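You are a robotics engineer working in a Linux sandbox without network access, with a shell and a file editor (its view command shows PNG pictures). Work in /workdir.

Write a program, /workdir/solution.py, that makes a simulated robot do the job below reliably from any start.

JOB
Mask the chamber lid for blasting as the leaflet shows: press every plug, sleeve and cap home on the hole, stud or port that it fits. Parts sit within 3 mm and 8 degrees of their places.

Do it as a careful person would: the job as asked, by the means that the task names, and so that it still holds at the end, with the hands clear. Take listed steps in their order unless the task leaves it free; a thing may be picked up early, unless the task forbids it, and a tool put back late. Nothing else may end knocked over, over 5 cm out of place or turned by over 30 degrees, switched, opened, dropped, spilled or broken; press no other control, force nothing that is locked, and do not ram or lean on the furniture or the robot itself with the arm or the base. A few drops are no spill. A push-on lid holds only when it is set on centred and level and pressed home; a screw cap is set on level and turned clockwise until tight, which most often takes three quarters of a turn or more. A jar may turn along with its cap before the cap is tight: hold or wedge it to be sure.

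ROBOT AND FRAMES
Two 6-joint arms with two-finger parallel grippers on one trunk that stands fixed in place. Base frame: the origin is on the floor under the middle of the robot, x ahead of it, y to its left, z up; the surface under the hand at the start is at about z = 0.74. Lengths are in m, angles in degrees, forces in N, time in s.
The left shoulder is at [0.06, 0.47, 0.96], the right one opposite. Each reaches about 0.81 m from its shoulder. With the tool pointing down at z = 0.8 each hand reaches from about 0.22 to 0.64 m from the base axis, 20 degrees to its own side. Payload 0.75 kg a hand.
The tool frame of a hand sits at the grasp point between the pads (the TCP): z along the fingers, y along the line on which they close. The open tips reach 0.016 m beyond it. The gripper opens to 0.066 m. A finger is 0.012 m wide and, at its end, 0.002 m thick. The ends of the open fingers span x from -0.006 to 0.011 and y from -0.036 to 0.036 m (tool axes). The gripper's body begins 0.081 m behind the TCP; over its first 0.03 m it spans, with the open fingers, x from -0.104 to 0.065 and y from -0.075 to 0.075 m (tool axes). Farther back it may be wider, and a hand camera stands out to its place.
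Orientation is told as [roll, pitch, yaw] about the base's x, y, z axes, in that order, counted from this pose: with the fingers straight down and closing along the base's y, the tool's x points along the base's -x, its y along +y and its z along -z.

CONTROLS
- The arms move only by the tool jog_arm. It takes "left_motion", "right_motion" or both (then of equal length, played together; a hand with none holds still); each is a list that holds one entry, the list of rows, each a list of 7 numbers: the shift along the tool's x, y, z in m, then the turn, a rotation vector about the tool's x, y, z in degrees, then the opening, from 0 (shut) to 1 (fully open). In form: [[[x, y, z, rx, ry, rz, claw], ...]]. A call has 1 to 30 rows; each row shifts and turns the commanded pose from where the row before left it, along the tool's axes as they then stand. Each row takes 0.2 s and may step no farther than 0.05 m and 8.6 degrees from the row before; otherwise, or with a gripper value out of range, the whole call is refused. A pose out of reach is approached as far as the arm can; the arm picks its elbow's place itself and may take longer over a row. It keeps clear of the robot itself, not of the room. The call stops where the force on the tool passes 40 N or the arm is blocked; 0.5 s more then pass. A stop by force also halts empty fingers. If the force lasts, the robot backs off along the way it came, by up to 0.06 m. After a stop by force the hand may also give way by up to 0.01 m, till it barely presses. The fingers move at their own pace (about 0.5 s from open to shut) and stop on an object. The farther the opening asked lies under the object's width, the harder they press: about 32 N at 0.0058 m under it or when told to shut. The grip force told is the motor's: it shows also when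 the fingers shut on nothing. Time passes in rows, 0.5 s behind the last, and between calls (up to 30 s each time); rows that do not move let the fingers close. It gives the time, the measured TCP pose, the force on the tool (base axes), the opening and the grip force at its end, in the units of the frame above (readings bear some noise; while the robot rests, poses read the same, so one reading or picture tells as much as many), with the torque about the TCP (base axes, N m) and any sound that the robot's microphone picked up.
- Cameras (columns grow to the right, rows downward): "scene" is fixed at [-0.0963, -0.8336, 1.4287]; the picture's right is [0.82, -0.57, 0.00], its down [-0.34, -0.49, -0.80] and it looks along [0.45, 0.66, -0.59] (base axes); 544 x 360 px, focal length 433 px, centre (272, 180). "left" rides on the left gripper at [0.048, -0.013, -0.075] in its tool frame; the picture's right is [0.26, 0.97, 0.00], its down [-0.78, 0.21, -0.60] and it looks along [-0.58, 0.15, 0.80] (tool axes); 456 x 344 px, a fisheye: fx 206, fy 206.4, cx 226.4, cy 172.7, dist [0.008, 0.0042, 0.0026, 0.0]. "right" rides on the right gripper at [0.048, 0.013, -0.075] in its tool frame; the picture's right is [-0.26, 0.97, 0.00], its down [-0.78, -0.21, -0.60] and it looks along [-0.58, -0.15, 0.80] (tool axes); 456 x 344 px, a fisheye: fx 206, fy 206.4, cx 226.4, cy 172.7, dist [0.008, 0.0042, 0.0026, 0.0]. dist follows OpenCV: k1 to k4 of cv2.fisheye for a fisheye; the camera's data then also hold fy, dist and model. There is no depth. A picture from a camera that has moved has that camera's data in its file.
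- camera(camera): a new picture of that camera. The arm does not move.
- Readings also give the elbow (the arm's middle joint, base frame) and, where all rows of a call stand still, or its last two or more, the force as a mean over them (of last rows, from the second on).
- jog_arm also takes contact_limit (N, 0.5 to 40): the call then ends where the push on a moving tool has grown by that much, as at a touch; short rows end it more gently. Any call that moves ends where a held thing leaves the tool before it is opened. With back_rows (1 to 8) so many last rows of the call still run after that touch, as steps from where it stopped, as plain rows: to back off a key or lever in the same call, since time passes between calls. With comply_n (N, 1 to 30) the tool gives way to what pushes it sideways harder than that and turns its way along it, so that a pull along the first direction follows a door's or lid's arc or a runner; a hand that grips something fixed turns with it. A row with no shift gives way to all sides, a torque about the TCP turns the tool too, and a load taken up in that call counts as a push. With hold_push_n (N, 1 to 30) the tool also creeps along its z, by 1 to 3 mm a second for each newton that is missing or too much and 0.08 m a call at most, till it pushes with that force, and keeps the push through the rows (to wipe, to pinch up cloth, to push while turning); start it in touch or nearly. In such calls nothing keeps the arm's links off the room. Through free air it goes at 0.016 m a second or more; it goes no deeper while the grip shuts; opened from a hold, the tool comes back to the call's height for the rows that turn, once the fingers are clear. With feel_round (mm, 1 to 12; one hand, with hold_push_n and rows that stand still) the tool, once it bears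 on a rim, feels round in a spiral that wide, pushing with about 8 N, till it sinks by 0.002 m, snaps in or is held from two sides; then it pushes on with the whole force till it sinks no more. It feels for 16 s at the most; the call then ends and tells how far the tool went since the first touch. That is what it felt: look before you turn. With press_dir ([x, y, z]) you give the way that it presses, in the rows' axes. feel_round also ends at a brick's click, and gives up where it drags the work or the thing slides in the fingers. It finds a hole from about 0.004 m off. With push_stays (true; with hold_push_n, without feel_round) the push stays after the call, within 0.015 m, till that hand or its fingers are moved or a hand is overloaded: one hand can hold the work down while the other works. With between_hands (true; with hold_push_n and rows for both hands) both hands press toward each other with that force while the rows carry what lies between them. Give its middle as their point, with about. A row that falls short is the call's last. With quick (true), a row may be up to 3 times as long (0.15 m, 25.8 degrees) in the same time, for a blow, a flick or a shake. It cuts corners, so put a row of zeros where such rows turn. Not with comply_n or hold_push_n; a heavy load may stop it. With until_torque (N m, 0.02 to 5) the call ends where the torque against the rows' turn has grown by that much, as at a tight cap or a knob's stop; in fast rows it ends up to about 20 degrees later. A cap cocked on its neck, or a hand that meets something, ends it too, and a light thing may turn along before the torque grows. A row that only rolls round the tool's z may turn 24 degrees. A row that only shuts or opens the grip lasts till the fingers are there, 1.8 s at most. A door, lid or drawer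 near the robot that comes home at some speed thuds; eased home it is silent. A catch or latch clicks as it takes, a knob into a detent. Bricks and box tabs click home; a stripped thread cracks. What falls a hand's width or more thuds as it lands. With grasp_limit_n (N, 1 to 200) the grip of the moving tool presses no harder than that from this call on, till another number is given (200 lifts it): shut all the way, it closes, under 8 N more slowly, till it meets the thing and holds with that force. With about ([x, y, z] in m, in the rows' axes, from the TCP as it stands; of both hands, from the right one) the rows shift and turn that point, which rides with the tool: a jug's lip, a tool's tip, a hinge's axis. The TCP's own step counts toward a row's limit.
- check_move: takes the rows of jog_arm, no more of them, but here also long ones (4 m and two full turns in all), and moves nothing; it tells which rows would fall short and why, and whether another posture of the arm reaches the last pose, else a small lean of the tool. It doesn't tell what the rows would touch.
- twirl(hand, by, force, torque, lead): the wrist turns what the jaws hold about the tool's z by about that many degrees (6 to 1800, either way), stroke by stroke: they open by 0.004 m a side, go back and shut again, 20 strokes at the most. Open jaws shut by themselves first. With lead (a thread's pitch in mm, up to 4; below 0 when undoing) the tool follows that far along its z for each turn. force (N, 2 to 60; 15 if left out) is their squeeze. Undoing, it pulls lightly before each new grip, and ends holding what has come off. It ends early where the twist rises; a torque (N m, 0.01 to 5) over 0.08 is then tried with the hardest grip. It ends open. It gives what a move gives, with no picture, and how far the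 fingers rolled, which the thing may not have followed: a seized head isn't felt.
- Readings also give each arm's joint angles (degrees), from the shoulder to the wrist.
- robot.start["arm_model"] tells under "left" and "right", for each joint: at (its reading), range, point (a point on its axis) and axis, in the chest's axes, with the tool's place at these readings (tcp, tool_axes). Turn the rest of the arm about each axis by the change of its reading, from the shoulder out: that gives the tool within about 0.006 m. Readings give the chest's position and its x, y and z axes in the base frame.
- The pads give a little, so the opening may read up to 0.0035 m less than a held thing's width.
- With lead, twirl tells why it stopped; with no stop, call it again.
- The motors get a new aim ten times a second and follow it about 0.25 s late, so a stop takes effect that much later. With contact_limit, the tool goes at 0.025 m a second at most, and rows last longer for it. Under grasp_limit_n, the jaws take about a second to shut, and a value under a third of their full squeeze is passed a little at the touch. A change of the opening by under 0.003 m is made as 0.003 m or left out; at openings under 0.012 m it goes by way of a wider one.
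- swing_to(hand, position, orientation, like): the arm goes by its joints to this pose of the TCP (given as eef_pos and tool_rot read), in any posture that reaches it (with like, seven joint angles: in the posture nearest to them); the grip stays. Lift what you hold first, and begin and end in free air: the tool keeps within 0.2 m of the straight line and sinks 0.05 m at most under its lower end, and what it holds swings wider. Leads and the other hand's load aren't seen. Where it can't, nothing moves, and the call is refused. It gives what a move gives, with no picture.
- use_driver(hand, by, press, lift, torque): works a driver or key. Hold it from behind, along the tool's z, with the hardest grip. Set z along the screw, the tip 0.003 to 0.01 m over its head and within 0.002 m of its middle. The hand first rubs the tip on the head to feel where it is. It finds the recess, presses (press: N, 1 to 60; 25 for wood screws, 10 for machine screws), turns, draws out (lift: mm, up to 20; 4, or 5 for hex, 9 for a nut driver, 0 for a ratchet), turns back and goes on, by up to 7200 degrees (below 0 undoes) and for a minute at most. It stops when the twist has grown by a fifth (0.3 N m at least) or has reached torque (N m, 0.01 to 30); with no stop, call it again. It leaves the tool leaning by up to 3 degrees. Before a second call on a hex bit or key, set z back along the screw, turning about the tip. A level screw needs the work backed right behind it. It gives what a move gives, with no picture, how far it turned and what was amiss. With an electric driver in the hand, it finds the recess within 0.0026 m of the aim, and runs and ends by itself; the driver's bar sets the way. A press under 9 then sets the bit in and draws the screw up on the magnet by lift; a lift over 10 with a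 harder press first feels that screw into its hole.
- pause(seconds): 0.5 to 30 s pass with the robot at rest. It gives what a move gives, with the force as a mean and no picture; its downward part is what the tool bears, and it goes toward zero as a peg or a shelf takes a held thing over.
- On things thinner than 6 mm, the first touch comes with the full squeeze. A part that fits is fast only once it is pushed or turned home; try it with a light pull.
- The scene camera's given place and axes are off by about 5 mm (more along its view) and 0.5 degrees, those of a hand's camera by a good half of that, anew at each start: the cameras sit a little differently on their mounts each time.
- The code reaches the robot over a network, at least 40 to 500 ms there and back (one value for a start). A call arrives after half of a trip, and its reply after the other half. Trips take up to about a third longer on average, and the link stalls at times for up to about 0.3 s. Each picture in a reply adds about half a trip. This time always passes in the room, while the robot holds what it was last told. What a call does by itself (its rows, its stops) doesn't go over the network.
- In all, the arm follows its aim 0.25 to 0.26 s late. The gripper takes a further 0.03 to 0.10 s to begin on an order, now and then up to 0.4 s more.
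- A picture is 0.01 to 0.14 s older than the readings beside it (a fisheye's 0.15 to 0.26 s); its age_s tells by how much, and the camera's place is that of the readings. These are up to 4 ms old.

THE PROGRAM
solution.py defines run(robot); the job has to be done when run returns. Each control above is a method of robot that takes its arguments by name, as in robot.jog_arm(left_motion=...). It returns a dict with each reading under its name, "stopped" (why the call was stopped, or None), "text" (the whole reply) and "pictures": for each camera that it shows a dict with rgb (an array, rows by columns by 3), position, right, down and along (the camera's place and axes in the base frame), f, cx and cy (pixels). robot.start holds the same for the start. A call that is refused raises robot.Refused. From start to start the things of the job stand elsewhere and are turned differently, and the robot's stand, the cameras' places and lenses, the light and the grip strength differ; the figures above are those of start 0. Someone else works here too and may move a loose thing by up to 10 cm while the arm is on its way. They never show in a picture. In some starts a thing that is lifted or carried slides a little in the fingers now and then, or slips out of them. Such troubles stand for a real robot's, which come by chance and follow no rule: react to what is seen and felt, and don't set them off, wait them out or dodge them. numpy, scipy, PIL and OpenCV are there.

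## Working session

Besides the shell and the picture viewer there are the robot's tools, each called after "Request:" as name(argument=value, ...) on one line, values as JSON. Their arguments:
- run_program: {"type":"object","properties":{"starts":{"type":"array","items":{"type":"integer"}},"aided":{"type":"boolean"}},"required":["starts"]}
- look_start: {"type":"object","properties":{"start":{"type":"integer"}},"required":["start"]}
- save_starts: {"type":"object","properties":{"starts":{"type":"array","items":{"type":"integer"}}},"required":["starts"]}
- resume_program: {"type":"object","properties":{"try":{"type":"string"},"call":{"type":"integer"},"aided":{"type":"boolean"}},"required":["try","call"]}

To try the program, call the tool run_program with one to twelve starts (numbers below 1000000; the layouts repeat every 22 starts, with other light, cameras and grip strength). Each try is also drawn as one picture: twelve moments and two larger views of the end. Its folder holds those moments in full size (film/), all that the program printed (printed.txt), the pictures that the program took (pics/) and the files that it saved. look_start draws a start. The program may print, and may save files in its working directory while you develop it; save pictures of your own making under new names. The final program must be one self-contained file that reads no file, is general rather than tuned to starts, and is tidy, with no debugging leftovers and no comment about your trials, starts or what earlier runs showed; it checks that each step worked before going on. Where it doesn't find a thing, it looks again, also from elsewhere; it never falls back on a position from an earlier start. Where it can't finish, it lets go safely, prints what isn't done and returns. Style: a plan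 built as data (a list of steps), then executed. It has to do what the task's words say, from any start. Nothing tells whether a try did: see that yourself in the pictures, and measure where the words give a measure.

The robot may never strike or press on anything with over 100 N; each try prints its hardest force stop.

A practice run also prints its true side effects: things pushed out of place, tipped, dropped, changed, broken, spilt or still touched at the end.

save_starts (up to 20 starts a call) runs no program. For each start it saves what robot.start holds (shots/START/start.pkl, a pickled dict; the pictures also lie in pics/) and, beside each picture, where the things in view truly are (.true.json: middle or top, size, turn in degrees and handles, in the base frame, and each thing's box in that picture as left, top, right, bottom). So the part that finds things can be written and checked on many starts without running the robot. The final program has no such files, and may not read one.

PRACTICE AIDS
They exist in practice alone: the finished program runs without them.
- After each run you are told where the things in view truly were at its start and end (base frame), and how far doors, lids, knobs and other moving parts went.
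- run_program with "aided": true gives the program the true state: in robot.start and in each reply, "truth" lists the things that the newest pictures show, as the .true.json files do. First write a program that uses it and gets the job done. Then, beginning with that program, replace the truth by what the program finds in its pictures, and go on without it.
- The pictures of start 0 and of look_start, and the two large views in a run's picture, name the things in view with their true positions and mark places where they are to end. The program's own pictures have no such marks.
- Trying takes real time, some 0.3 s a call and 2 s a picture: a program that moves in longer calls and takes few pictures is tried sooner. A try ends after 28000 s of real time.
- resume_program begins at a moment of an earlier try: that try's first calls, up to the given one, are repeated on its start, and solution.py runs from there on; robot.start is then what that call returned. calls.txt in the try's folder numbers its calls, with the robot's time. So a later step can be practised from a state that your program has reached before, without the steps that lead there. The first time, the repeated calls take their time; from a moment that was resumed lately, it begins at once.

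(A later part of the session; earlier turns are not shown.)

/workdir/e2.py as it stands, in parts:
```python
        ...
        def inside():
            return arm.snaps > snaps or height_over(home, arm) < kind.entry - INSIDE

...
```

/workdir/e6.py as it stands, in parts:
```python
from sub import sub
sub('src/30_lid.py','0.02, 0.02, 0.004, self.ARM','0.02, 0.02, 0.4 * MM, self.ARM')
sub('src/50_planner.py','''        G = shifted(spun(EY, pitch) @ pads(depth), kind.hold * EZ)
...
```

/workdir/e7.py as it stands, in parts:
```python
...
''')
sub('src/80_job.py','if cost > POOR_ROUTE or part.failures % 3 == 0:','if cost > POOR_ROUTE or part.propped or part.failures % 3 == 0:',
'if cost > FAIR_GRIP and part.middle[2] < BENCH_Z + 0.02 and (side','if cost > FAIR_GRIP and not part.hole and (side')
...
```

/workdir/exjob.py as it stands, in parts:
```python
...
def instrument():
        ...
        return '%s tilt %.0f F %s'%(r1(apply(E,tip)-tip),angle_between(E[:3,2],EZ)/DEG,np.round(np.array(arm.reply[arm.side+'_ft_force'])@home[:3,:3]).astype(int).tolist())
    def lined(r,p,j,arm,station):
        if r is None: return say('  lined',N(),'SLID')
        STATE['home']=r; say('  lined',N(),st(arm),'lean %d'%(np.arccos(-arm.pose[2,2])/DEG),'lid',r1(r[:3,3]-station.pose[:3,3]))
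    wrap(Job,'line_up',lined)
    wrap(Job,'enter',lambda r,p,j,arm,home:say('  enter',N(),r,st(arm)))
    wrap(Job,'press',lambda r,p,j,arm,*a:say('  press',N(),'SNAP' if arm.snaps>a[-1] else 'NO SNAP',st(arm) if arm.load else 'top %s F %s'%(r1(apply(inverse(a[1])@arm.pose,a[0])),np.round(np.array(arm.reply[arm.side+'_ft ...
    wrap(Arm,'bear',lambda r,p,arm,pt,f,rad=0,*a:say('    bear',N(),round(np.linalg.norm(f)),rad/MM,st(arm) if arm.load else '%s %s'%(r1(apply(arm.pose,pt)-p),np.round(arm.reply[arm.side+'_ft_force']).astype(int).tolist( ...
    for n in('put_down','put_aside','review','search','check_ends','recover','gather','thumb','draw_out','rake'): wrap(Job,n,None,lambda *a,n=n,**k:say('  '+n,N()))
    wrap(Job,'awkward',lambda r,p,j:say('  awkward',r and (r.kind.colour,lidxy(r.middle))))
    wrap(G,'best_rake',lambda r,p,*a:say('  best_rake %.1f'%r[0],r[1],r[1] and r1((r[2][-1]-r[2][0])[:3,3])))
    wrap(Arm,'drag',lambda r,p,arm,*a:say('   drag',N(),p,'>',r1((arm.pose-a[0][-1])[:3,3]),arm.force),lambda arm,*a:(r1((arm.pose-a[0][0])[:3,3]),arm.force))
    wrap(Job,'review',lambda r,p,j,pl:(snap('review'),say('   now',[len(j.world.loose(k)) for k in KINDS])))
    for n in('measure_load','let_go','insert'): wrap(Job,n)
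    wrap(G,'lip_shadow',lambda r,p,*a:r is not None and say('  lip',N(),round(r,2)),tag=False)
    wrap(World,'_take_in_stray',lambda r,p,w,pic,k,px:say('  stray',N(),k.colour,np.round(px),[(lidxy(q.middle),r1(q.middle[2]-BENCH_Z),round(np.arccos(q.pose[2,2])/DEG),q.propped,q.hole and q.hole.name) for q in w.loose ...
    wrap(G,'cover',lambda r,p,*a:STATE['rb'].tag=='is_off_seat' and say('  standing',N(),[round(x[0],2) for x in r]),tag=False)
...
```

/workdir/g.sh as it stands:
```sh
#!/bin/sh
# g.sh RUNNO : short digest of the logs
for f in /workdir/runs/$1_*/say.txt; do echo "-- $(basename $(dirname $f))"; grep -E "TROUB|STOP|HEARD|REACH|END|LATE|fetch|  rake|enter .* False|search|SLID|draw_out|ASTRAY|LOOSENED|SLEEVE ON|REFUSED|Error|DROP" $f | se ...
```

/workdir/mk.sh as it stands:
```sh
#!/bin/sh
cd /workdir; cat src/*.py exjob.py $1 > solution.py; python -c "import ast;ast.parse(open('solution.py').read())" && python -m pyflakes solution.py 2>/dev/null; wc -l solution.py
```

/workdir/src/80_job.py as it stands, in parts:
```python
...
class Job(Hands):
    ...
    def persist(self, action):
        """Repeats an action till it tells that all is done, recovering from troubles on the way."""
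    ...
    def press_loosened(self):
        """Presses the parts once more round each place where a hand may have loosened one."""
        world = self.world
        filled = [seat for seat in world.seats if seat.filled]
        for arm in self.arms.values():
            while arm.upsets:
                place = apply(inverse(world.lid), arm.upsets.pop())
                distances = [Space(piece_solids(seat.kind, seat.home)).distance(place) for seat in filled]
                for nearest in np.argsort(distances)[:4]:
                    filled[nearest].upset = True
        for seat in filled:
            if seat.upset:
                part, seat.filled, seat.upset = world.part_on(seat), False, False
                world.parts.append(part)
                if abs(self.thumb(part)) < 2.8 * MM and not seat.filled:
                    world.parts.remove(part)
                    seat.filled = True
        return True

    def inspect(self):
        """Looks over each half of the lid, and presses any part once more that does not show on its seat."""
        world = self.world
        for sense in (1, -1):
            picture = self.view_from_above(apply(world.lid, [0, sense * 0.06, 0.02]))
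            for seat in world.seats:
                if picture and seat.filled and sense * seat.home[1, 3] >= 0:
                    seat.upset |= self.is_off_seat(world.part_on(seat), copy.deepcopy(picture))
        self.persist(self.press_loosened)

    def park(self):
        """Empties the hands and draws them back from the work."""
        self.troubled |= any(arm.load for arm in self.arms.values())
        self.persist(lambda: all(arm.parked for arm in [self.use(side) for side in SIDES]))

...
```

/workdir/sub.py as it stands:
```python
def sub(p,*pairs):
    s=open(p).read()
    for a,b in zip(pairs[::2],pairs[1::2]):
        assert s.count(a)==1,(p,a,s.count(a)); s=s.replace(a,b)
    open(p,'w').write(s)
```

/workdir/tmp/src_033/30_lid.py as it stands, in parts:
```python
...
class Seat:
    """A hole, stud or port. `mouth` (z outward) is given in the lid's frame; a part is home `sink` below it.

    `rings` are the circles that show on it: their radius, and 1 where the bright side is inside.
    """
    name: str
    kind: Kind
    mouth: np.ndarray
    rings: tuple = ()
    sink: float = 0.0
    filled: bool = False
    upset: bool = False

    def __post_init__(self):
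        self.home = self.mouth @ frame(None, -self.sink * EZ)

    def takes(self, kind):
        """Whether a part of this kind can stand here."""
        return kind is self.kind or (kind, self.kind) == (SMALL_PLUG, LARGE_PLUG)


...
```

```bash
cd /workdir && python - <<'E'
from sub import sub
sub('src/80_job.py',
'''    def inspect(self):
        """Looks over each half of the lid, and presses any part once more that does not show on its seat."""
''','''    def look_over(self):
        """Looks over each half of the lid for parts that don't show on their seats."""
''',
'''copy.deepcopy(picture))
        self.persist(self.press_loosened)
''','''copy.deepcopy(picture))
        return True

    def inspect(self):
        self.persist(self.look_over)
        self.persist(self.press_loosened)
''',
'"""Presses the parts once more round each place where a hand may have loosened one."""',
'"""Presses the parts in doubt once more, and those round each place where a hand may have loosened one."""')
sub('src/30_lid.py','''1 where the bright side is inside.
''','''1 where the bright side is inside.
    It is `upset` while it is in doubt whether its part is still fast.
''')
sub('exjob.py',"'draw_out','rake')","'draw_out','rake','look_over')")
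E
./mk.sh
```

```text
2586 solution.py
```

Request:
run_program(starts=[287,289,290,291,292,293,294,295,296,297])

```text
start 287: the program ran to its end; ended at 1467 s after 746 calls; force stops 0; side effects: none; picture: runs/034_start287/film.png
truly, at the start (base frame, m): small masking plug middle [0.569, 0.335, 0.747], turned -19.0 degrees; small masking plug middle [0.494, 0.287, 0.747], turned -175.0 degrees; small masking plug middle [0.36, 0.112, 0.747], turned 151.0 degrees; large masking plug middle [0.604, -0.236, 0.749], turned -132.0 degrees; large masking plug middle [0.443, -0.042, 0.749], turned -105.0 degrees; large masking plug middle [0.367, -0.063, 0.749], turned -104.0 degrees; stud sleeve middle [0.371, 0.399, 0.747], turned 170.0 degrees; stud sleeve middle [0.391, 0.058, 0.747], turned 62.0 degrees; slot plug middle [0.381, -0.407, 0.749], turned 175.0 degrees; wide port cap middle [0.518, 0.16, 0.747], turned 114.0 degrees; wide port cap middle [0.419, -0.145, 0.747], turned -111.0 degrees; narrow port cap middle [0.359, 0.305, 0.747], turned -90.0 degrees; narrow port cap middle [0.55, -0.293, 0.747], turned -29.0 degrees
truly, at the end (base frame, m): small masking plug middle [0.491, -0.144, 0.78], turned -101.0 degrees; small masking plug middle [0.599, -0.144, 0.78], turned 152.0 degrees; small masking plug middle [0.491, 0.064, 0.78], turned -146.0 degrees; small masking plug middle [0.599, 0.064, 0.78], turned 89.0 degrees; large masking plug middle [0.497, -0.04, 0.78], turned -171.0 degrees; large masking plug middle [0.497, -0.092, 0.78], turned 176.0 degrees; large masking plug middle [0.497, 0.012, 0.78], turned -157.0 degrees; stud sleeve middle [0.537, 0.016, 0.789], turned -178.0 degrees; stud sleeve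 middle [0.537, -0.096, 0.789], turned -141.0 degrees; slot plug middle [0.537, -0.04, 0.792], turned 90.0 degrees; wide port cap middle [0.583, -0.076, 0.806], turned 60.0 degrees; wide port cap middle [0.583, -0.004, 0.806], turned -68.0 degrees; narrow port cap middle [0.551, 0.071, 0.811], turned -144.0 degrees; narrow port cap middle [0.551, -0.151, 0.811], turned -33.0 degrees; pole rod middle [0.575, 0.687, 0.782], turned -90.0 degrees
The lid is masked.

start 289: the program ran to its end; ended at 1594 s after 779 calls; force stops 0; side effects: none; picture: runs/034_start289/film.png
truly, at the start (base frame, m): small masking plug middle [0.465, 0.253, 0.747], turned 44.0 degrees; small masking plug middle [0.324, -0.219, 0.747], turned 146.0 degrees; small masking plug middle [0.535, 0.105, 0.747], turned 166.0 degrees; small masking plug middle [0.363, -0.041, 0.747], turned -170.0 degrees; large masking plug middle [0.296, -0.364, 0.749], turned -162.0 degrees; large masking plug middle [0.322, -0.303, 0.749], turned 43.0 degrees; large masking plug middle [0.266, -0.31, 0.749], turned -36.0 degrees; stud sleeve middle [0.284, 0.089, 0.747], turned -45.0 degrees; stud sleeve middle [0.438, 0.115, 0.747], turned 173.0 degrees; slot plug middle [0.318, -0.112, 0.749], turned 117.0 degrees; wide port cap middle [0.509, 0.193, 0.747], turned -97.0 degrees; wide port cap middle [0.491, -0.433, 0.747], turned 142.0 degrees; narrow port cap middle [0.577, -0.117, 0.747], turned 95.0 degrees; narrow port cap middle [0.374, -0.604, 0.747], turned -159.0 degrees; leaflet middle [0.653, -0.411, 0.873], turned -90.0 degrees
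truly, at the end (base frame, m): small masking plug middle [0.39, -0.086, 0.78], turned 134.0 degrees; small masking plug middle [0.498, -0.294, 0.78], turned -106.0 degrees; small masking plug middle [0.499, -0.086, 0.78], turned 130.0 degrees; small masking plug middle [0.391, -0.294, 0.78], turned 140.0 degrees; large masking plug middle [0.397, -0.242, 0.78], turned 137.0 degrees; large masking plug middle [0.397, -0.138, 0.78], turned 160.0 degrees; large masking plug middle [0.397, -0.19, 0.78], turned 126.0 degrees; stud sleeve middle [0.437, -0.246, 0.789], turned 147.0 degrees; stud sleeve middle [0.437, -0.134, 0.789], turned -179.0 degrees; slot plug middle [0.437, -0.19, 0.792], turned 90.0 degrees; wide port cap middle [0.483, -0.226, 0.806], turned 174.0 degrees; wide port cap middle [0.483, -0.154, 0.806], turned -129.0 degrees; narrow port cap middle [0.451, -0.301, 0.811], turned -5.0 degrees; narrow port cap middle [0.451, -0.079, 0.811], turned -141.0 degrees; leaflet middle [0.653, -0.411, 0.873], turned -90.0 degrees
The lid is masked.

start 290: the program ran to its end; ended at 1491 s after 696 calls; force stops 0; side effects: none; picture: runs/034_start290/film.png
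truly, at the start (base frame, m): small masking plug middle [0.459, 0.431, 0.747], turned -41.0 degrees; small masking plug middle [0.313, 0.258, 0.747], turned -3.0 degrees; small masking plug middle [0.364, 0.134, 0.747], turned 4.0 degrees; small masking plug middle [0.282, 0.345, 0.747], turned -67.0 degrees; large masking plug middle [0.413, 0.344, 0.749], turned -73.0 degrees; large masking plug middle [0.326, 0.089, 0.749], turned 64.0 degrees; large masking plug middle [0.32, -0.086, 0.749], turned -165.0 degrees; stud sleeve middle [0.336, 0.313, 0.747], turned 14.0 degrees; stud sleeve middle [0.469, 0.457, 0.747], turned -46.0 degrees; slot plug middle [0.476, 0.044, 0.749], turned 70.0 degrees; wide port cap middle [0.487, 0.528, 0.747], turned 113.0 degrees; wide port cap middle [0.57, -0.008, 0.747], turned -78.0 degrees; narrow port cap middle [0.624, 0.252, 0.747], turned 70.0 degrees; narrow port cap middle [0.405, 0.233, 0.747], turned -128.0 degrees; leaflet middle [0.714, -0.025, 0.873], turned -90.0 degrees
truly, at the end (base frame, m): small masking plug middle [0.441, 0.156, 0.781], turned 114.0 degrees; small masking plug middle [0.441, 0.365, 0.781], turned 69.0 degrees; small masking plug middle [0.549, 0.157, 0.781], turned -120.0 degrees; small masking plug middle [0.549, 0.364, 0.781], turned 84.0 degrees; large masking plug middle [0.447, 0.208, 0.781], turned 178.0 degrees; large masking plug middle [0.447, 0.26, 0.78], turned -126.0 degrees; large masking plug middle [0.447, 0.312, 0.78], turned 177.0 degrees; stud sleeve middle [0.487, 0.316, 0.789], turned -173.0 degrees; stud sleeve middle [0.487, 0.204, 0.789], turned -168.0 degrees; slot plug middle [0.487, 0.26, 0.792], turned 90.0 degrees; wide port cap middle [0.533, 0.296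, 0.806], turned -136.0 degrees; wide port cap middle [0.533, 0.224, 0.806], turned 28.0 degrees; narrow port cap middle [0.501, 0.149, 0.811], turned 143.0 degrees; narrow port cap middle [0.501, 0.371, 0.811], turned -35.0 degrees
The lid is masked.

start 291: the program ran to its end; ended at 1674 s after 821 calls; force stops 0; side effects: none; picture: runs/034_start291/film.png
truly, at the start (base frame, m): small masking plug middle [0.449, 0.173, 0.747], turned 3.0 degrees; small masking plug middle [0.332, 0.028, 0.747], turned 138.0 degrees; small masking plug middle [0.631, 0.105, 0.747], turned -175.0 degrees; small masking plug middle [0.37, -0.076, 0.747], turned 168.0 degrees; large masking plug middle [0.589, -0.28, 0.749], turned -120.0 degrees; large masking plug middle [0.531, -0.323, 0.749], turned 58.0 degrees; large masking plug middle [0.463, -0.454, 0.749], turned 160.0 degrees; stud sleeve middle [0.534, 0.16, 0.747], turned 134.0 degrees; stud sleeve middle [0.42, 0.281, 0.747], turned 163.0 degrees; slot plug middle [0.493, -0.317, 0.749], turned 167.0 degrees; wide port cap middle [0.371, -0.158, 0.747], turned 43.0 degrees; wide port cap middle [0.345, -0.301, 0.747], turned 29.0 degrees; narrow port cap middle [0.517, 0.061, 0.747], turned -37.0 degrees; narrow port cap middle [0.342, -0.521, 0.747], turned -5.0 degrees; leaflet middle [0.714, -0.425, 0.873], turned -90.0 degrees
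truly, at the end (base frame, m): small masking plug middle [0.549, -0.244, 0.78], turned -100.0 degrees; small masking plug middle [0.549, -0.036, 0.78], turned 87.0 degrees; small masking plug middle [0.441, -0.244, 0.78], turned 120.0 degrees; small masking plug middle [0.441, -0.036, 0.78], turned 145.0 degrees; large masking plug middle [0.447, -0.192, 0.78], turned 160.0 degrees; large masking plug middle [0.447, -0.088, 0.781], turned -123.0 degrees; large masking plug middle [0.447, -0.14, 0.78], turned -179.0 degrees; stud sleeve middle [0.487, -0.196, 0.789], turned 124.0 degrees; stud sleeve middle [0.487, -0.084, 0.789], turned 153.0 degrees; slot plug middle [0.487, -0.14, 0.792], turned 90.0 degrees; wide port cap middle [0.533, -0.104, 0.806], turned -64.0 degrees; wide port cap middle [0.533, -0.176, 0.806], turned 153.0 degrees; narrow port cap middle [0.501, -0.029, 0.811], turned 6.0 degrees; narrow port cap middle [0.501, -0.251, 0.811], turned 37.0 degrees; pole rod middle [0.525, 0.639, 0.782], turned -90.0 degrees; pole rod middle [0.525, 0.691, 0.782], turned -90.0 degrees
The lid is masked.

start 292: the program ran to its end; ended at 1478 s after 665 calls; force stops 0; side effects: none; picture: runs/034_start292/film.png
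truly, at the start (base frame, m): small masking plug middle [0.449, 0.252, 0.747], turned -160.0 degrees; small masking plug middle [0.609, 0.174, 0.747], turned -153.0 degrees; small masking plug middle [0.546, 0.151, 0.747], turned 175.0 degrees; small masking plug middle [0.343, 0.012, 0.747], turned -87.0 degrees; large masking plug middle [0.313, -0.428, 0.749], turned 163.0 degrees; large masking plug middle [0.504, -0.225, 0.749], turned 113.0 degrees; large masking plug middle [0.534, -0.341, 0.749], turned -117.0 degrees; stud sleeve middle [0.595, 0.089, 0.747], turned -92.0 degrees; stud sleeve middle [0.399, 0.362, 0.747], turned -177.0 degrees; slot plug middle [0.538, -0.24, 0.749], turned -63.0 degrees; wide port cap middle [0.599, 0.326, 0.747], turned -98.0 degrees; wide port cap middle [0.464, -0.365, 0.747], turned -79.0 degrees; narrow port cap middle [0.328, 0.25, 0.747], turned -24.0 degrees; narrow port cap middle [0.325, -0.324, 0.747], turned 122.0 degrees; leaflet middle [0.716, -0.341, 0.873], turned -89.0 degrees
truly, at the end (base frame, m): small masking plug middle [0.549, 0.064, 0.78], turned 116.0 degrees; small masking plug middle [0.441, 0.065, 0.781], turned 76.0 degrees; small masking plug middle [0.44, -0.144, 0.78], turned 153.0 degrees; small masking plug middle [0.549, -0.144, 0.78], turned -96.0 degrees; large masking plug middle [0.447, 0.012, 0.78], turned -171.0 degrees; large masking plug middle [0.447, -0.092, 0.781], turned 102.0 degrees; large masking plug middle [0.446, -0.04, 0.781], turned 167.0 degrees; stud sleeve middle [0.487, -0.096, 0.789], turned -7.0 degrees; stud sleeve middle [0.487, 0.016, 0.789], turned -179.0 degrees; slot plug middle [0.486, -0.04, 0.793], turned 90.0 degrees; wide port cap middle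 [0.533, -0.004, 0.806], turned -171.0 degrees; wide port cap middle [0.533, -0.076, 0.806], turned -33.0 degrees; narrow port cap middle [0.501, 0.071, 0.811], turned 118.0 degrees; narrow port cap middle [0.501, -0.151, 0.811], turned 121.0 degrees
The lid is masked.

start 293: the program ran to its end; ended at 1609 s after 751 calls; force stops 0; side effects: none; picture: runs/034_start293/film.png
truly, at the start (base frame, m): small masking plug middle [0.55, 0.221, 0.747], turned 155.0 degrees; small masking plug middle [0.564, 0.396, 0.747], turned 136.0 degrees; small masking plug middle [0.602, 0.306, 0.747], turned -52.0 degrees; large masking plug middle [0.505, -0.363, 0.749], turned 84.0 degrees; large masking plug middle [0.547, -0.309, 0.749], turned -133.0 degrees; large masking plug middle [0.367, -0.294, 0.749], turned 70.0 degrees; stud sleeve middle [0.354, 0.126, 0.747], turned -87.0 degrees; stud sleeve middle [0.612, 0.356, 0.747], turned -14.0 degrees; slot plug middle [0.382, -0.143, 0.749], turned 105.0 degrees; wide port cap middle [0.404, 0.054, 0.747], turned 154.0 degrees; wide port cap middle [0.566, -0.219, 0.747], turned -145.0 degrees; narrow port cap middle [0.39, 0.418, 0.747], turned 146.0 degrees; narrow port cap middle [0.371, -0.062, 0.747], turned 79.0 degrees; filament middle [0.49, 0.699, 0.756], turned -90.0 degrees
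truly, at the end (base frame, m): small masking plug middle [0.491, 0.114, 0.78], turned -178.0 degrees; small masking plug middle [0.599, 0.113, 0.781], turned 110.0 degrees; small masking plug middle [0.491, -0.094, 0.78], turned 169.0 degrees; small masking plug middle [0.599, -0.094, 0.78], turned -112.0 degrees; large masking plug middle [0.497, 0.062, 0.78], turned -163.0 degrees; large masking plug middle [0.497, -0.042, 0.78], turned -161.0 degrees; large masking plug middle [0.497, 0.01, 0.78], turned -162.0 degrees; stud sleeve middle [0.537, 0.066, 0.789], turned -171.0 degrees; stud sleeve middle [0.537, -0.046, 0.789], turned -158.0 degrees; slot plug middle [0.536, 0.01, 0.793], turned 90.0 degrees; wide port cap middle [0.583, 0.046, 0.807], turned 129.0 degrees; wide port cap middle [0.583, -0.026, 0.806], turned -120.0 degrees; narrow port cap middle [0.551, -0.101, 0.811], turned 104.0 degrees; narrow port cap middle [0.551, 0.121, 0.811], turned 173.0 degrees
The lid is masked.

start 294: the program ran to its end; ended at 1661 s after 745 calls; force stops 0; side effects: none; picture: runs/034_start294/film.png
truly, at the start (base frame, m): small masking plug middle [0.459, 0.415, 0.747], turned -52.0 degrees; small masking plug middle [0.355, -0.062, 0.747], turned -167.0 degrees; small masking plug middle [0.592, 0.051, 0.747], turned -58.0 degrees; small masking plug middle [0.612, 0.205, 0.747], turned 62.0 degrees; large masking plug middle [0.453, -0.285, 0.749], turned 150.0 degrees; large masking plug middle [0.304, -0.061, 0.749], turned -25.0 degrees; large masking plug middle [0.506, -0.218, 0.749], turned 146.0 degrees; stud sleeve middle [0.542, 0.134, 0.747], turned 19.0 degrees; stud sleeve middle [0.338, 0.18, 0.747], turned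 -76.0 degrees; slot plug middle [0.434, -0.197, 0.751], turned 138.0 degrees; wide port cap middle [0.455, 0.173, 0.747], turned 14.0 degrees; wide port cap middle [0.358, -0.137, 0.747], turned -89.0 degrees; narrow port cap middle [0.35, 0.016, 0.747], turned 132.0 degrees; narrow port cap middle [0.341, -0.302, 0.747], turned 167.0 degrees; leaflet middle [0.667, -0.253, 0.873], turned -90.0 degrees
truly, at the end (base frame, m): small masking plug middle [0.549, -0.144, 0.78], turned 43.0 degrees; small masking plug middle [0.441, -0.144, 0.78], turned -169.0 degrees; small masking plug middle [0.441, 0.064, 0.78], turned 166.0 degrees; small masking plug middle [0.549, 0.064, 0.78], turned 100.0 degrees; large masking plug middle [0.447, -0.04, 0.781], turned 174.0 degrees; large masking plug middle [0.447, 0.012, 0.78], turned -172.0 degrees; large masking plug middle [0.447, -0.092, 0.78], turned -87.0 degrees; stud sleeve middle [0.487, -0.096, 0.789], turned 163.0 degrees; stud sleeve middle [0.487, 0.016, 0.789], turned 172.0 degrees; slot plug middle [0.487, -0.04, 0.792], turned 90.0 degrees; wide port cap middle [0.533, -0.076, 0.806], turned -5.0 degrees; wide port cap middle [0.533, -0.004, 0.806], turned -38.0 degrees; narrow port cap middle [0.501, 0.071, 0.811], turned -138.0 degrees; narrow port cap middle [0.501, -0.151, 0.811], turned 147.0 degrees; pole rod middle [0.525, 0.687, 0.782], turned -90.0 degrees; pole rod middle [0.525, 0.739, 0.782], turned -90.0 degrees
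The lid is masked.

start 295: the program ran to its end; ended at 2127 s after 1073 calls; force stops 0; side effects: none; picture: runs/034_start295/film.png
truly, at the start (base frame, m): small masking plug middle [0.507, 0.429, 0.747], turned -159.0 degrees; small masking plug middle [0.272, 0.189, 0.747], turned 145.0 degrees; small masking plug middle [0.269, 0.401, 0.747], turned 172.0 degrees; small masking plug middle [0.521, 0.262, 0.747], turned 125.0 degrees; large masking plug middle [0.456, -0.214, 0.749], turned 1.0 degrees; large masking plug middle [0.319, -0.024, 0.749], turned 143.0 degrees; large masking plug middle [0.384, -0.336, 0.749], turned 7.0 degrees; stud sleeve middle [0.286, 0.336, 0.747], turned 5.0 degrees; stud sleeve middle [0.358, 0.136, 0.747], turned 4.0 degrees; slot plug middle [0.455, -0.288, 0.749], turned 8.0 degrees; wide port cap middle [0.29, 0.084, 0.747], turned 64.0 degrees; narrow port cap middle [0.629, 0.258, 0.747], turned -162.0 degrees; narrow port cap middle [0.303, -0.202, 0.747], turned -47.0 degrees; leaflet middle [0.617, -0.278, 0.873], turned -96.0 degrees
truly, at the end (base frame, m): small masking plug middle [0.391, -0.094, 0.78], turned 161.0 degrees; small masking plug middle [0.295, 0.101, 0.747], turned 123.0 degrees; small masking plug middle [0.391, 0.114, 0.78], turned 141.0 degrees; large masking plug middle [0.397, 0.062, 0.78], turned -98.0 degrees; large masking plug middle [0.397, 0.01, 0.78], turned -176.0 degrees; large masking plug middle [0.397, -0.042, 0.78], turned -168.0 degrees; stud sleeve middle [0.437, -0.046, 0.789], turned 159.0 degrees; stud sleeve middle [0.437, 0.066, 0.789], turned -158.0 degrees; slot plug middle [0.437, 0.01, 0.793], turned 90.0 degrees; wide port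 cap middle [0.483, 0.046, 0.806], turned 112.0 degrees; wide port cap middle [0.483, -0.026, 0.806], turned -97.0 degrees; narrow port cap middle [0.451, 0.121, 0.811], turned -59.0 degrees; narrow port cap middle [0.451, -0.101, 0.811], turned 49.0 degrees; pole rod middle [0.475, 0.737, 0.782], turned -90.0 degrees; leaflet middle [0.617, -0.278, 0.873], turned -96.0 degrees
Not masked: rear right corner hole

start 296: the program ran to its end; ended at 1403 s after 681 calls; force stops 0; side effects: none; picture: runs/034_start296/film.png
truly, at the start (base frame, m): small masking plug middle [0.509, 0.167, 0.747], turned 113.0 degrees; small masking plug middle [0.291, 0.024, 0.747], turned -178.0 degrees; small masking plug middle [0.359, 0.038, 0.747], turned -85.0 degrees; small masking plug middle [0.578, 0.123, 0.747], turned 114.0 degrees; large masking plug middle [0.389, -0.038, 0.749], turned -127.0 degrees; large masking plug middle [0.613, 0.004, 0.749], turned 116.0 degrees; large masking plug middle [0.354, -0.105, 0.749], turned -133.0 degrees; stud sleeve middle [0.535, 0.266, 0.747], turned -128.0 degrees; stud sleeve middle [0.445, 0.114, 0.747], turned 160.0 degrees; slot plug middle [0.461, -0.231, 0.749], turned 172.0 degrees; wide port cap middle [0.63, 0.235, 0.747], turned -117.0 degrees; wide port cap middle [0.324, -0.025, 0.747], turned -1.0 degrees; narrow port cap middle [0.328, 0.096, 0.747], turned 78.0 degrees; narrow port cap middle [0.366, -0.42, 0.747], turned 7.0 degrees
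truly, at the end (base frame, m): small masking plug middle [0.441, 0.064, 0.78], turned 166.0 degrees; small masking plug middle [0.441, -0.144, 0.78], turned 141.0 degrees; small masking plug middle [0.549, -0.143, 0.78], turned -94.0 degrees; small masking plug middle [0.549, 0.065, 0.781], turned 104.0 degrees; large masking plug middle [0.447, -0.092, 0.78], turned -169.0 degrees; large masking plug middle [0.447, -0.04, 0.78], turned 63.0 degrees; large masking plug middle [0.447, 0.012, 0.78], turned -149.0 degrees; stud sleeve middle [0.487, 0.016, 0.789], turned -174.0 degrees; stud sleeve middle [0.487, -0.096, 0.789], turned -177.0 degrees; slot plug middle [0.487, -0.04, 0.792], turned 90.0 degrees; wide port cap middle [0.533, -0.076, 0.806], turned -127.0 degrees; wide port cap middle [0.533, -0.004, 0.806], turned 50.0 degrees; narrow port cap middle [0.501, 0.071, 0.811], turned 162.0 degrees; narrow port cap middle [0.501, -0.151, 0.811], turned -108.0 degrees; pole rod middle [0.525, 0.687, 0.782], turned -90.0 degrees; pole rod middle [0.525, 0.739, 0.782], turned -90.0 degrees
The lid is masked.

start 297: the program ran to its end; ended at 2430 s after 965 calls; force stops 0; side effects: none; picture: runs/034_start297/film.png
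truly, at the start (base frame, m): small masking plug middle [0.559, 0.354, 0.747], turned 3.0 degrees; small masking plug middle [0.443, 0.28, 0.747], turned 145.0 degrees; small masking plug middle [0.553, 0.311, 0.747], turned 98.0 degrees; small masking plug middle [0.608, 0.176, 0.747], turned -112.0 degrees; large masking plug middle [0.61, 0.018, 0.749], turned 126.0 degrees; large masking plug middle [0.357, -0.334, 0.749], turned 177.0 degrees; large masking plug middle [0.521, -0.242, 0.749], turned 51.0 degrees; stud sleeve middle [0.674, 0.088, 0.747], turned 82.0 degrees; stud sleeve middle [0.411, 0.087, 0.747], turned 37.0 degrees; slot plug middle [0.354, 0.107, 0.749], turned 106.0 degrees; wide port cap middle [0.369, 0.517, 0.747], turned 3.0 degrees; wide port cap middle [0.542, -0.175, 0.747], turned -33.0 degrees; narrow port cap middle [0.633, 0.355, 0.747], turned 117.0 degrees; narrow port cap middle [0.314, -0.282, 0.747], turned -170.0 degrees; leaflet middle [0.7, -0.239, 0.873], turned -92.0 degrees
truly, at the end (base frame, m): small masking plug middle [0.441, 0.164, 0.78], turned -154.0 degrees; small masking plug middle [0.549, -0.044, 0.78], turned 119.0 degrees; small masking plug middle [0.549, 0.164, 0.78], turned 92.0 degrees; small masking plug middle [0.441, -0.044, 0.78], turned -174.0 degrees; large masking plug middle [0.447, 0.059, 0.781], turned -144.0 degrees; large masking plug middle [0.447, 0.112, 0.78], turned -103.0 degrees; large masking plug middle [0.448, 0.008, 0.781], turned -171.0 degrees; stud sleeve middle [0.487, 0.116, 0.789], turned 159.0 degrees; stud sleeve middle [0.487, 0.004, 0.789], turned -180.0 degrees; slot plug middle [0.487, 0.06, 0.792], turned 90.0 degrees; wide port cap middle [0.533, 0.096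, 0.806], turned -138.0 degrees; wide port cap middle [0.533, 0.024, 0.806], turned 132.0 degrees; narrow port cap middle [0.501, 0.171, 0.811], turned -152.0 degrees; narrow port cap middle [0.501, -0.051, 0.811], turned -112.0 degrees
The lid is masked.
```

```bash
cd /workdir && ./g.sh 034 1500; awk '/== rear right/,/== front left/' runs/034_start295/say.txt | grep -v "refit\|bear" | cut -c1-170 | head -90
```

```text
-- 034_start287
 ! 167 take a small plug is not as it was seen; enter 479 False [-0.6, -0.3, 29.1] tilt 1 F [2, 2, -3];END 746 t 1467.2 cpu 83 MB 359 unfilled [];

-- 034_start289
 fetch 580 red [62.6, 383.5]; fetch 682 yellow [133.7, 72.3];END 779 t 1593.5 cpu 96 MB 591 unfilled [];

-- 034_start290
 ! 307 measure_load a large plug does not show well in the hand; ! 653 take a narrow cap is not as it was seen;END 696 t 1491.4 cpu 89 MB 325 unfilled [];

-- 034_start291
 ! 109 measure_load a small plug does not show well in the hand; ! 121 take a small plug is not as it was seen; fetch 225 green [223.1, 265.5];END 821 t 1673.7 cpu 90 MB 283 unfilled [];

-- 034_start292
END 665 t 1477.5 cpu 73 MB 345 unfilled [];

-- 034_start293
 fetch 163 green [157.0, 135.3]; enter 460 False [0.8, 0.3, 27.9] tilt 2 F [2, 4, -3]; lined 510 SLID; fetch 582 red [20.3, -228.0];END 751 t 1609.0 cpu 98 MB 585 unfilled [];

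-- 034_start294
 fetch 54 green [96.8, 90.2]; draw_out 132;END 745 t 1661.2 cpu 96 MB 338 unfilled [];

-- 034_start295
 fetch 54 red [125.6, 33.9]; draw_out 197; fetch 771 green [-175.7, 392.1]; fetch 790 green [-148.4, 90.8]; fetch 810 green [-148.8, 91.9]; fetch 828 green [-150.6, 89.3]; fetch 846 green [-150.8, 94.0]; fetch 864 green [-149.7, 92.2]; fetch 883 green [-150.1, 90.2]; fetch 900 green [-150.5, 93.2]; fetch 919 green [-149.4, 91.4]; fetch 938 green [-151.2, 91.3]; fetch 956 green [-150.5, 93.2]; fetch 975 green [-148.8, 91.5]; fetch 998 green [-150.8, 90.5]; fetch 1018 green [-151.7, 95.1]; fetch 1036 green [-150.6, 93.5]; fetch 1054 green [-149.8, 90.6];END 1073 t 2127.4 cpu 178 MB 414 unfilled ['rear right corner hole'];

-- 034_start296
 fetch 57 blue [117.7, 42.9]; rake 61; fetch 71 blue [111.5, 61.7]; rake 73; fetch 81 blue [109.9, 87.5]; ! 115 measure_load a small plug does not show well in the hand;END 681 t 1402.8 cpu 116 MB 339 unfilled [];

-- 034_start297
 fetch 61 blue [115.7, -43.6]; rake 64; fetch 73 white [180.4, 27.9]; fetch 251 green [114.1, 116.6]; draw_out 369; ! 375 draw_out a part is stuck on the lid; fetch 376 blue [-49.2, -2.2]; draw_out 385; ! 391 draw_out a part is stuck on the lid; draw_out 401; fetch 556 white [-81.8, 29.3]; enter 622 False [-5.4, -4.8, 17.2] tilt 1 F [4, 4, -3]; fetch 745 red [47.8, -233.6]; fetch 897 blue [111.8, 1.8];END 965 t 2430.0 cpu 179 MB 785 unfilled [];

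== rear right corner hole 114 t 272.1
 route 114 [76.8, 252.1] 6.4 ['l b-55 l40 w22>hole', 'r b-10 l10 w22>seat'] 2s
  took 123 10.4
  held 124 0.90 tip [0.3, 0.1, -0.9] turn [-0.1, 0.3, 0.1]
  held 127 1.00 tip [0.0, -0.0, 0.1] turn [0.2, 0.4, -0.3]
  held 129 0.95 tip [-0.2, 0.1, 0.6] turn [0.1, -1.0, -0.1]
  lined 134 [-0.4, 0.1, 12.5] tilt 0 F [1, -2, -2] lean 55 lid [-0.2, 0.1, 0.2]
  enter 136 True [0.4, 0.5, 0.5] tilt 0 F [-2, 3, 3]
 route 140 [-48.2, -52.0] 2.2 ['r b-15 l14 w22>seat'] 1s
  took 149 10.4
  held 150 1.00 tip [-0.6, -0.1, -0.0] turn [0.1, -0.0, -0.0]
  held 152 1.00 tip [-0.3, -0.1, -0.2] turn [-0.1, 0.4, 0.0]
  held 154 0.72 tip [0.3, 0.1, -0.7] turn [-0.0, -0.4, 0.0]
  held 156 1.00 tip [-0.3, -0.1, 0.3] turn [0.2, -0.2, -0.1]
  lined 159 [0.4, 0.0, 13.4] tilt 0 F [3, 2, -2] lean 15 lid [-0.2, 0.1, -0.1]
  enter 165 True [0.6, -0.1, 6.1] tilt 0 F [-8, -3, 6]
  press 169 NO SNAP [1.5, -0.5, 4.8] tilt 0 F [2, 1, 11]
  thumb 173
  standing 175 [0.8, 0.88, 0.88]
  press 180 NO SNAP top [2.4, 0.5, 5.3] F [-4, 0, 10]
  press 187 NO SNAP top [1.0, 4.4, 3.8] F [-5, 0, 28]
== front left corner hole 190 t 414.5
== rear right corner hole 771 t 1558.2
 route 771 [-175.7, 392.1] inf [] 1s
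 fetch 771 green [-175.7, 392.1]
  rough 0.1 left lean 8 slope 0 open 25
  took 782 10.8
  put_aside 782
  put_down 782
  review 788
   now [1, 0, 0, 0, 0, 0]
 route 790 [-148.4, 90.8] inf [] 1s
 fetch 790 green [-148.4, 90.8]
  rough 0.7 left lean 0 slope 0 open 25
  took 802 10.4
  put_aside 802
  put_down 802
  review 808
   now [1, 0, 0, 0, 0, 0]
 route 810 [-148.8, 91.9] inf [] 1s
 fetch 810 green [-148.8, 91.9]
  rough 0.5 left lean 0 slope 0 open 25
  took 820 10.4
  put_aside 820
  put_down 820
  review 826
   now [1, 0, 0, 0, 0, 0]
 route 828 [-150.6, 89.3] inf [] 1s
 fetch 828 green [-150.6, 89.3]
  rough 0.7 left lean 0 slope 0 open 25
  took 838 10.4
  put_aside 838
  put_down 838
  review 844
   now [1, 0, 0, 0, 0, 0]
 route 846 [-150.8, 94.0] inf [] 1s
 fetch 846 green [-150.8, 94.0]
  rough 0.2 left lean 0 slope 0 open 25
  took 856 10.4
  put_aside 856
  put_down 856
  review 862
   now [1, 0, 0, 0, 0, 0]
 route 864 [-149.7, 92.2] inf [] 1s
 fetch 864 green [-149.7, 92.2]
  rough 0.1 left lean 0 slope 0 open 25
  took 875 10.4
  put_aside 875
  put_down 875
  review 881
   now [1, 0, 0, 0, 0, 0]
 route 883 [-150.1, 90.2] inf [] 1s
 fetch 883 green [-150.1, 90.2]
  rough 0.2 left lean 0 slope 0 open 25
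  took 892 10.4
  put_aside 892
  put_down 892
  review 898
   now [1, 0, 0, 0, 0, 0]
 route 900 [-150.5, 93.2] inf [] 1s
 fetch 900 green [-150.5, 93.2]
  rough 0.2 left lean 0 slope 0 open 25
  took 911 10.4
  put_aside 911
  put_down 911
  review 917
   now [1, 0, 0, 0, 0, 0]
 route 919 [-149.4, 91.4] inf [] 1s
 fetch 919 green [-149.4, 91.4]
  rough 0.0 left lean 0 slope 0 open 25
```

```bash
cd /workdir && for f in runs/034_*/say.txt; do awk '/look_over/,0' $f | grep standing | sed 's/.*\[//; s/,.*//' | tr '\n' ' '; echo; done
```

```text
0.63 0.72 0.5 0.94 0.95 0.87 0.59 0.38 0.93 0.95 0.95 0.77 
0.41 0.58 0.58 0.94 0.94 0.94 0.44 0.38 0.94 0.96 0.96 0.75 0.74 0.74 
0.58 0.53 0.87 0.97 0.95 0.72 0.79 0.54 0.86 0.97 0.93 
0.59 0.63 0.51 0.86 0.96 0.93 0.45 0.44 0.85 0.96 0.95 0.7 0.66 
0.7 0.69 0.87 0.97 0.92 0.83 0.71 0.58 0.89 0.97 0.91 
0.53 0.66 0.79 0.96 0.92 0.59 0.37 0.76 0.96 0.9 0.76 
0.67 0.86 0.97 0.92 0.54 0.55 0.44 0.9 0.95 0.95 0.77 0.84 
0.51 0.56 0.93 0.96 0.95 0.62 0.53 0.94 0.96 0.96 
0.69 0.67 0.8 0.96 0.92 0.54 0.62 0.37 0.83 0.96 0.94 0.79 
0.35 0.94 0.91 0.88 0.41 0.94 0.92 0.92 0.76 0.81 0.83 
```

```bash
cd /workdir && awk '/== middle front/,/== left stud/' runs/034_start297/say.txt | grep -v "refit\|held" | cut -c1-150 | head -90; echo; awk '/== rear left/,/draw_out/' runs/034_start294/say.txt | grep -v "refit\|held" | cut -c1-150 | head -30; echo; awk '/lined 159/,/== front left/' runs/034_start295/say.txt
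```

```text
== middle front hole 316 t 815.3
 route 316 [-136.3, -394.6] 5.2 ['r b-65 l30 w26>seat'] 0s
  took 324 14.9
  lined 333 [-0.0, -0.5, 13.0] tilt 1 F [-2, 0, -1] lean 64 lid [-0.3, 0.0, -0.1]
    bear 335 6 0.0 [1.0, -0.7, 8.6] tilt 0 F [-2, -1, 6]
    bear 336 5 1.5 [0.1, -1.9, 6.8] tilt 1 F [4, 1, 1]
  enter 337 True [2.9, -1.3, 6.1] tilt 1 F [-9, -4, 7]
    bear 338 9 0.0 [2.9, -1.4, 6.1] tilt 1 F [-2, -2, 9]
    bear 339 13 0.0 [2.9, -1.5, 6.0] tilt 1 F [-1, 0, 14]
    bear 340 16 0.0 [3.2, -1.4, 5.9] tilt 1 F [-5, -2, 16]
    bear 341 14 1.0 [3.3, -1.6, 5.1] tilt 1 F [1, 1, 12]
  press 341 NO SNAP [3.3, -1.6, 5.1] tilt 1 F [1, 1, 12]
  thumb 345
  standing 348 [0.82, 0.83, 0.83]
    bear 352 10 0.0 [-0.3, -0.2, -0.2] [-1, 0, 10]
  press 352 NO SNAP top [-3.4, -0.2, 7.6] F [1, 1, 10]
    bear 353 16 0.0 [-5.2, -2.9, -2.2] [-2, 0, 16]
    bear 354 21 0.0 [-2.0, -0.4, -1.0] [0, 1, 17]
    bear 355 25 0.0 [-0.1, 0.3, -0.2] [0, -1, 24]
    bear 356 28 0.0 [-0.0, 0.0, -0.1] [2, -1, 27]
    bear 357 22 1.0 [0.2, -0.1, 0.0] [0, 0, 20]
    bear 358 30 0.0 [-0.0, 0.2, -0.0] [1, -1, 24]
    bear 359 33 0.0 [0.1, 0.4, -0.1] [-2, 1, 33]
  press 359 NO SNAP top [-4.6, 7.1, 3.9] F [2, 2, 33]
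== left front hole 362 t 931.9
 route 362 [-48.3, 0.0] 2.1 ['l b-10 l9 w26>seat'] 0s
  draw_out 369
    bear 370 6 1.0 [-0.2, -0.1, 0.0] [-2, 1, -4]
    bear 371 11 1.0 [-0.3, -0.2, 0.1] [1, 0, -9]
    bear 372 16 1.0 [-0.1, -0.2, 0.2] [4, -2, -10]
    bear 373 19 1.0 [-0.1, -0.1, 0.2] [1, -1, -10]
  !! TROUBLE 375 draw_out a part is stuck on the lid
  recover 375
 route 376 [-49.2, -2.2] 2.1 ['l b-10 l9 w26>seat'] 0s
 fetch 376 blue [-49.2, -2.2]
  rough 0.1 left lean 8 slope 0 open 28
  draw_out 385
    bear 386 6 1.0 [-0.1, -0.1, -0.0] [1, 0, -3]
    bear 387 11 1.0 [-0.0, -0.1, 0.1] [-1, 1, -9]
    bear 388 16 1.0 [-0.1, -0.1, 0.1] [1, -1, -10]
    bear 389 19 1.0 [-0.1, -0.1, 0.1] [1, 0, -12]
  !! TROUBLE 391 draw_out a part is stuck on the lid
  recover 391
 route 392 [-47.4, -0.8] 2.1 ['l b-10 l9 w26>seat'] 0s
  draw_out 401
    bear 402 6 1.0 [-0.3, -0.4, 0.1] [2, -2, -5]
    bear 403 11 1.0 [0.2, -0.1, 0.2] [5, -3, -7]
    bear 404 16 1.0 [-0.2, -0.1, 0.2] [-1, 2, -12]
    bear 405 19 1.0 [10.4, -11.0, 28.5] [3, -4, -1]
  took 406 14.5
  lined 418 [-0.2, 0.6, 12.4] tilt 0 F [2, -2, -2] lean 16 lid [-0.1, 0.1, 0.3]
  enter 420 True [1.4, -1.0, 7.5] tilt 0 F [-4, 4, 9]
    bear 421 9 0.0 [0.8, 0.2, 5.3] tilt 0 F [0, 1, 9]
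    bear 422 13 0.0 [0.8, 0.3, 4.8] tilt 0 F [-1, -1, 11]
    bear 423 16 0.0 [0.9, 0.5, 4.2] tilt 0 F [2, -1, 15]
    bear 424 14 1.0 [0.8, 0.4, 3.9] tilt 0 F [0, 1, 11]
  press 424 NO SNAP [0.8, 0.4, 3.9] tilt 0 F [0, 1, 11]
  thumb 428
  standing 431 [0.88, 0.86, 0.84]
    bear 435 10 0.0 [0.3, 0.1, -0.3] [-1, 1, 12]
  press 435 NO SNAP top [-2.2, 0.0, 5.7] F [1, -1, 12]
    bear 436 16 0.0 [-0.6, 0.6, -0.0] [2, -2, 16]
    bear 437 21 0.0 [0.1, -0.5, 0.0] [0, 0, 18]
    bear 438 25 0.0 [-1.0, 0.8, -3.7] [2, -1, 20]
  press 438 SNAP top [-0.6, -0.9, 2.0] F [-2, 1, 20]
== right front hole 441 t 1149.5
 route 441 [26.0, -302.8] 6.3 ['r b-100 l3 w26>bench', 'r b-50 l45 w26>seat'] 1s
  took 451 14.5
  put_down 452
 route 459 [-19.1, -390.7] 3.8 ['r b-50 l45 w26>seat'] 0s
  took 466 14.5
  lined 478 [0.2, 0.7, 14.0] tilt 0 F [1, 0, -1] lean 49 lid [0.0, -0.2, -0.1]
    bear 480 6 0.0 [-0.5, -0.0, 7.0] tilt 0 F [0, 1, 4]
  enter 481 True [0.8, 0.1, 5.8] tilt 1 F [-10, -5, 8]
    bear 482 9 0.0 [0.6, -0.2, 5.5] tilt 0 F [-2, -2, 10]
    bear 483 13 0.0 [0.5, -0.4, 5.0] tilt 1 F [3, 1, 10]
    bear 484 16 0.0 [0.4, -0.2, 1.6] tilt 1 F [3, 3, 13]
  press 484 SNAP [0.4, -0.2, 1.6] tilt 1 F [3, 3, 13]
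== left stud 488 t 1251.3
== middle front hole 897 t 2251.2
 route 897 [111.8, 1.8] inf [] 1s
 fetch 897 blue [111.8, 1.8]
  rough 4.4 left lean 24 slope 12 open 28
  took 910 14.5
  put_aside 910
  put_down 910
  review 916
   now [0, 1, 0, 0, 0, 0]
 route 918 [-179.1, -55.3] 5.0 ['l b60 l35 w26>seat'] 0s
  took 927 14.5

== rear left corner hole 76 t 229.0
 route 76 [-36.1, 454.5] 4.0 ['l b-60 l35 w22>seat'] 1s
  took 83 10.6
  lined 93 [0.0, -0.7, 13.0] tilt 0 F [-1, 0, -1] lean 59 lid [0.2, -0.0, -0.1]
    bear 95 6 0.0 [0.3, -0.1, 8.3] tilt 0 F [-3, -4, 6]
    bear 96 5 1.5 [-0.6, -0.5, 6.9] tilt 1 F [3, 2, 3]
  enter 97 True [1.9, -0.2, 5.8] tilt 1 F [-5, -7, 6]
    bear 98 9 0.0 [1.9, -0.3, 4.9] tilt 1 F [-1, -2, 9]
    bear 99 13 0.0 [1.9, -0.3, 4.7] tilt 1 F [0, 1, 11]
    bear 100 16 0.0 [1.8, -0.3, 4.5] tilt 1 F [-3, 0, 18]
    bear 101 14 1.0 [1.6, -0.2, 4.5] tilt 2 F [3, 3, 11]
  press 101 NO SNAP [1.6, -0.2, 4.5] tilt 2 F [3, 3, 11]
  thumb 105
  standing 107 [0.76, 0.8, 0.81]
    bear 115 10 0.0 [2.4, 4.5, -1.2] [-3, 3, 10]
  press 115 NO SNAP top [1.5, 6.1, 6.2] F [-4, 0, 10]
    bear 116 16 0.0 [0.9, 2.8, -1.5] [0, 0, 15]
    bear 117 21 0.0 [0.3, 0.4, -0.3] [2, 0, 20]
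    bear 118 25 0.0 [1.1, 1.8, -1.1] [-1, -1, 23]
    bear 119 28 0.0 [-0.2, 0.2, -0.1] [-1, 3, 27]
    bear 120 22 1.0 [-0.2, 0.2, 0.0] [0, -1, 19]
    bear 121 30 0.0 [-0.1, 0.2, -0.1] [-2, 3, 26]
    bear 122 33 0.0 [-0.0, 0.3, -0.2] [5, -4, 34]
  press 122 NO SNAP top [-0.9, 11.8, 2.8] F [6, 0, 35]
== rear right corner hole 125 t 330.3
 route 125 [54.1, 104.0] 5.5 ['l b-25 l24 w22>hole', 'r b-15 l14 w22>seat'] 1s
  draw_out 132
== rear left corner hole 697 t 1557.8
 route 697 [116.3, 244.1] 7.4 ['l b-60 l35 w22>seat'] 1s
  took 709 10.6

  lined 159 [0.4, 0.0, 13.4] tilt 0 F [3, 2, -2] lean 15 lid [-0.2, 0.1, -0.1]
    bear 161 6 0.0 [0.2, 0.4, 8.7] tilt 0 F [-1, 0, 6]
    bear 162 5 1.5 [0.3, 0.5, 8.4] tilt 0 F [2, 1, 3]
    bear 163 6 2.5 [-0.7, -0.3, 7.9] tilt 0 F [3, 1, 2]
    bear 164 11 1.2 [-0.1, -0.3, 6.3] tilt 0 F [2, 1, 6]
  enter 165 True [0.6, -0.1, 6.1] tilt 0 F [-8, -3, 6]
    bear 166 9 0.0 [1.6, -0.3, 5.9] tilt 0 F [-1, 0, 9]
    bear 167 13 0.0 [1.4, -0.4, 5.5] tilt 0 F [-2, -1, 13]
    bear 168 16 0.0 [1.4, -0.5, 4.9] tilt 0 F [4, 2, 14]
    bear 169 14 1.0 [1.5, -0.5, 4.8] tilt 0 F [2, 1, 11]
  press 169 NO SNAP [1.5, -0.5, 4.8] tilt 0 F [2, 1, 11]
  thumb 173
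  standing 175 [0.8, 0.88, 0.88]
    bear 180 10 0.0 [0.3, 0.3, -0.2] [-3, -2, 10]
  press 180 NO SNAP top [2.4, 0.5, 5.3] F [-4, 0, 10]
    bear 181 16 0.0 [-3.3, 2.1, -1.0] [-2, -2, 16]
    bear 182 21 0.0 [-1.4, 0.1, -0.2] [1, -1, 20]
    bear 183 25 0.0 [0.4, 0.3, -0.2] [3, 4, 25]
    bear 184 28 0.0 [0.0, 0.2, -0.0] [3, 1, 26]
    bear 185 22 1.0 [0.5, -0.4, 0.2] [3, 1, 20]
    bear 186 30 0.0 [0.2, -0.0, -0.1] [2, 2, 27]
    bear 187 33 0.0 [0.0, -0.1, -0.0] [-4, -4, 28]
  press 187 NO SNAP top [1.0, 4.4, 3.8] F [-5, 0, 28]
== front left corner hole 190 t 414.5
```

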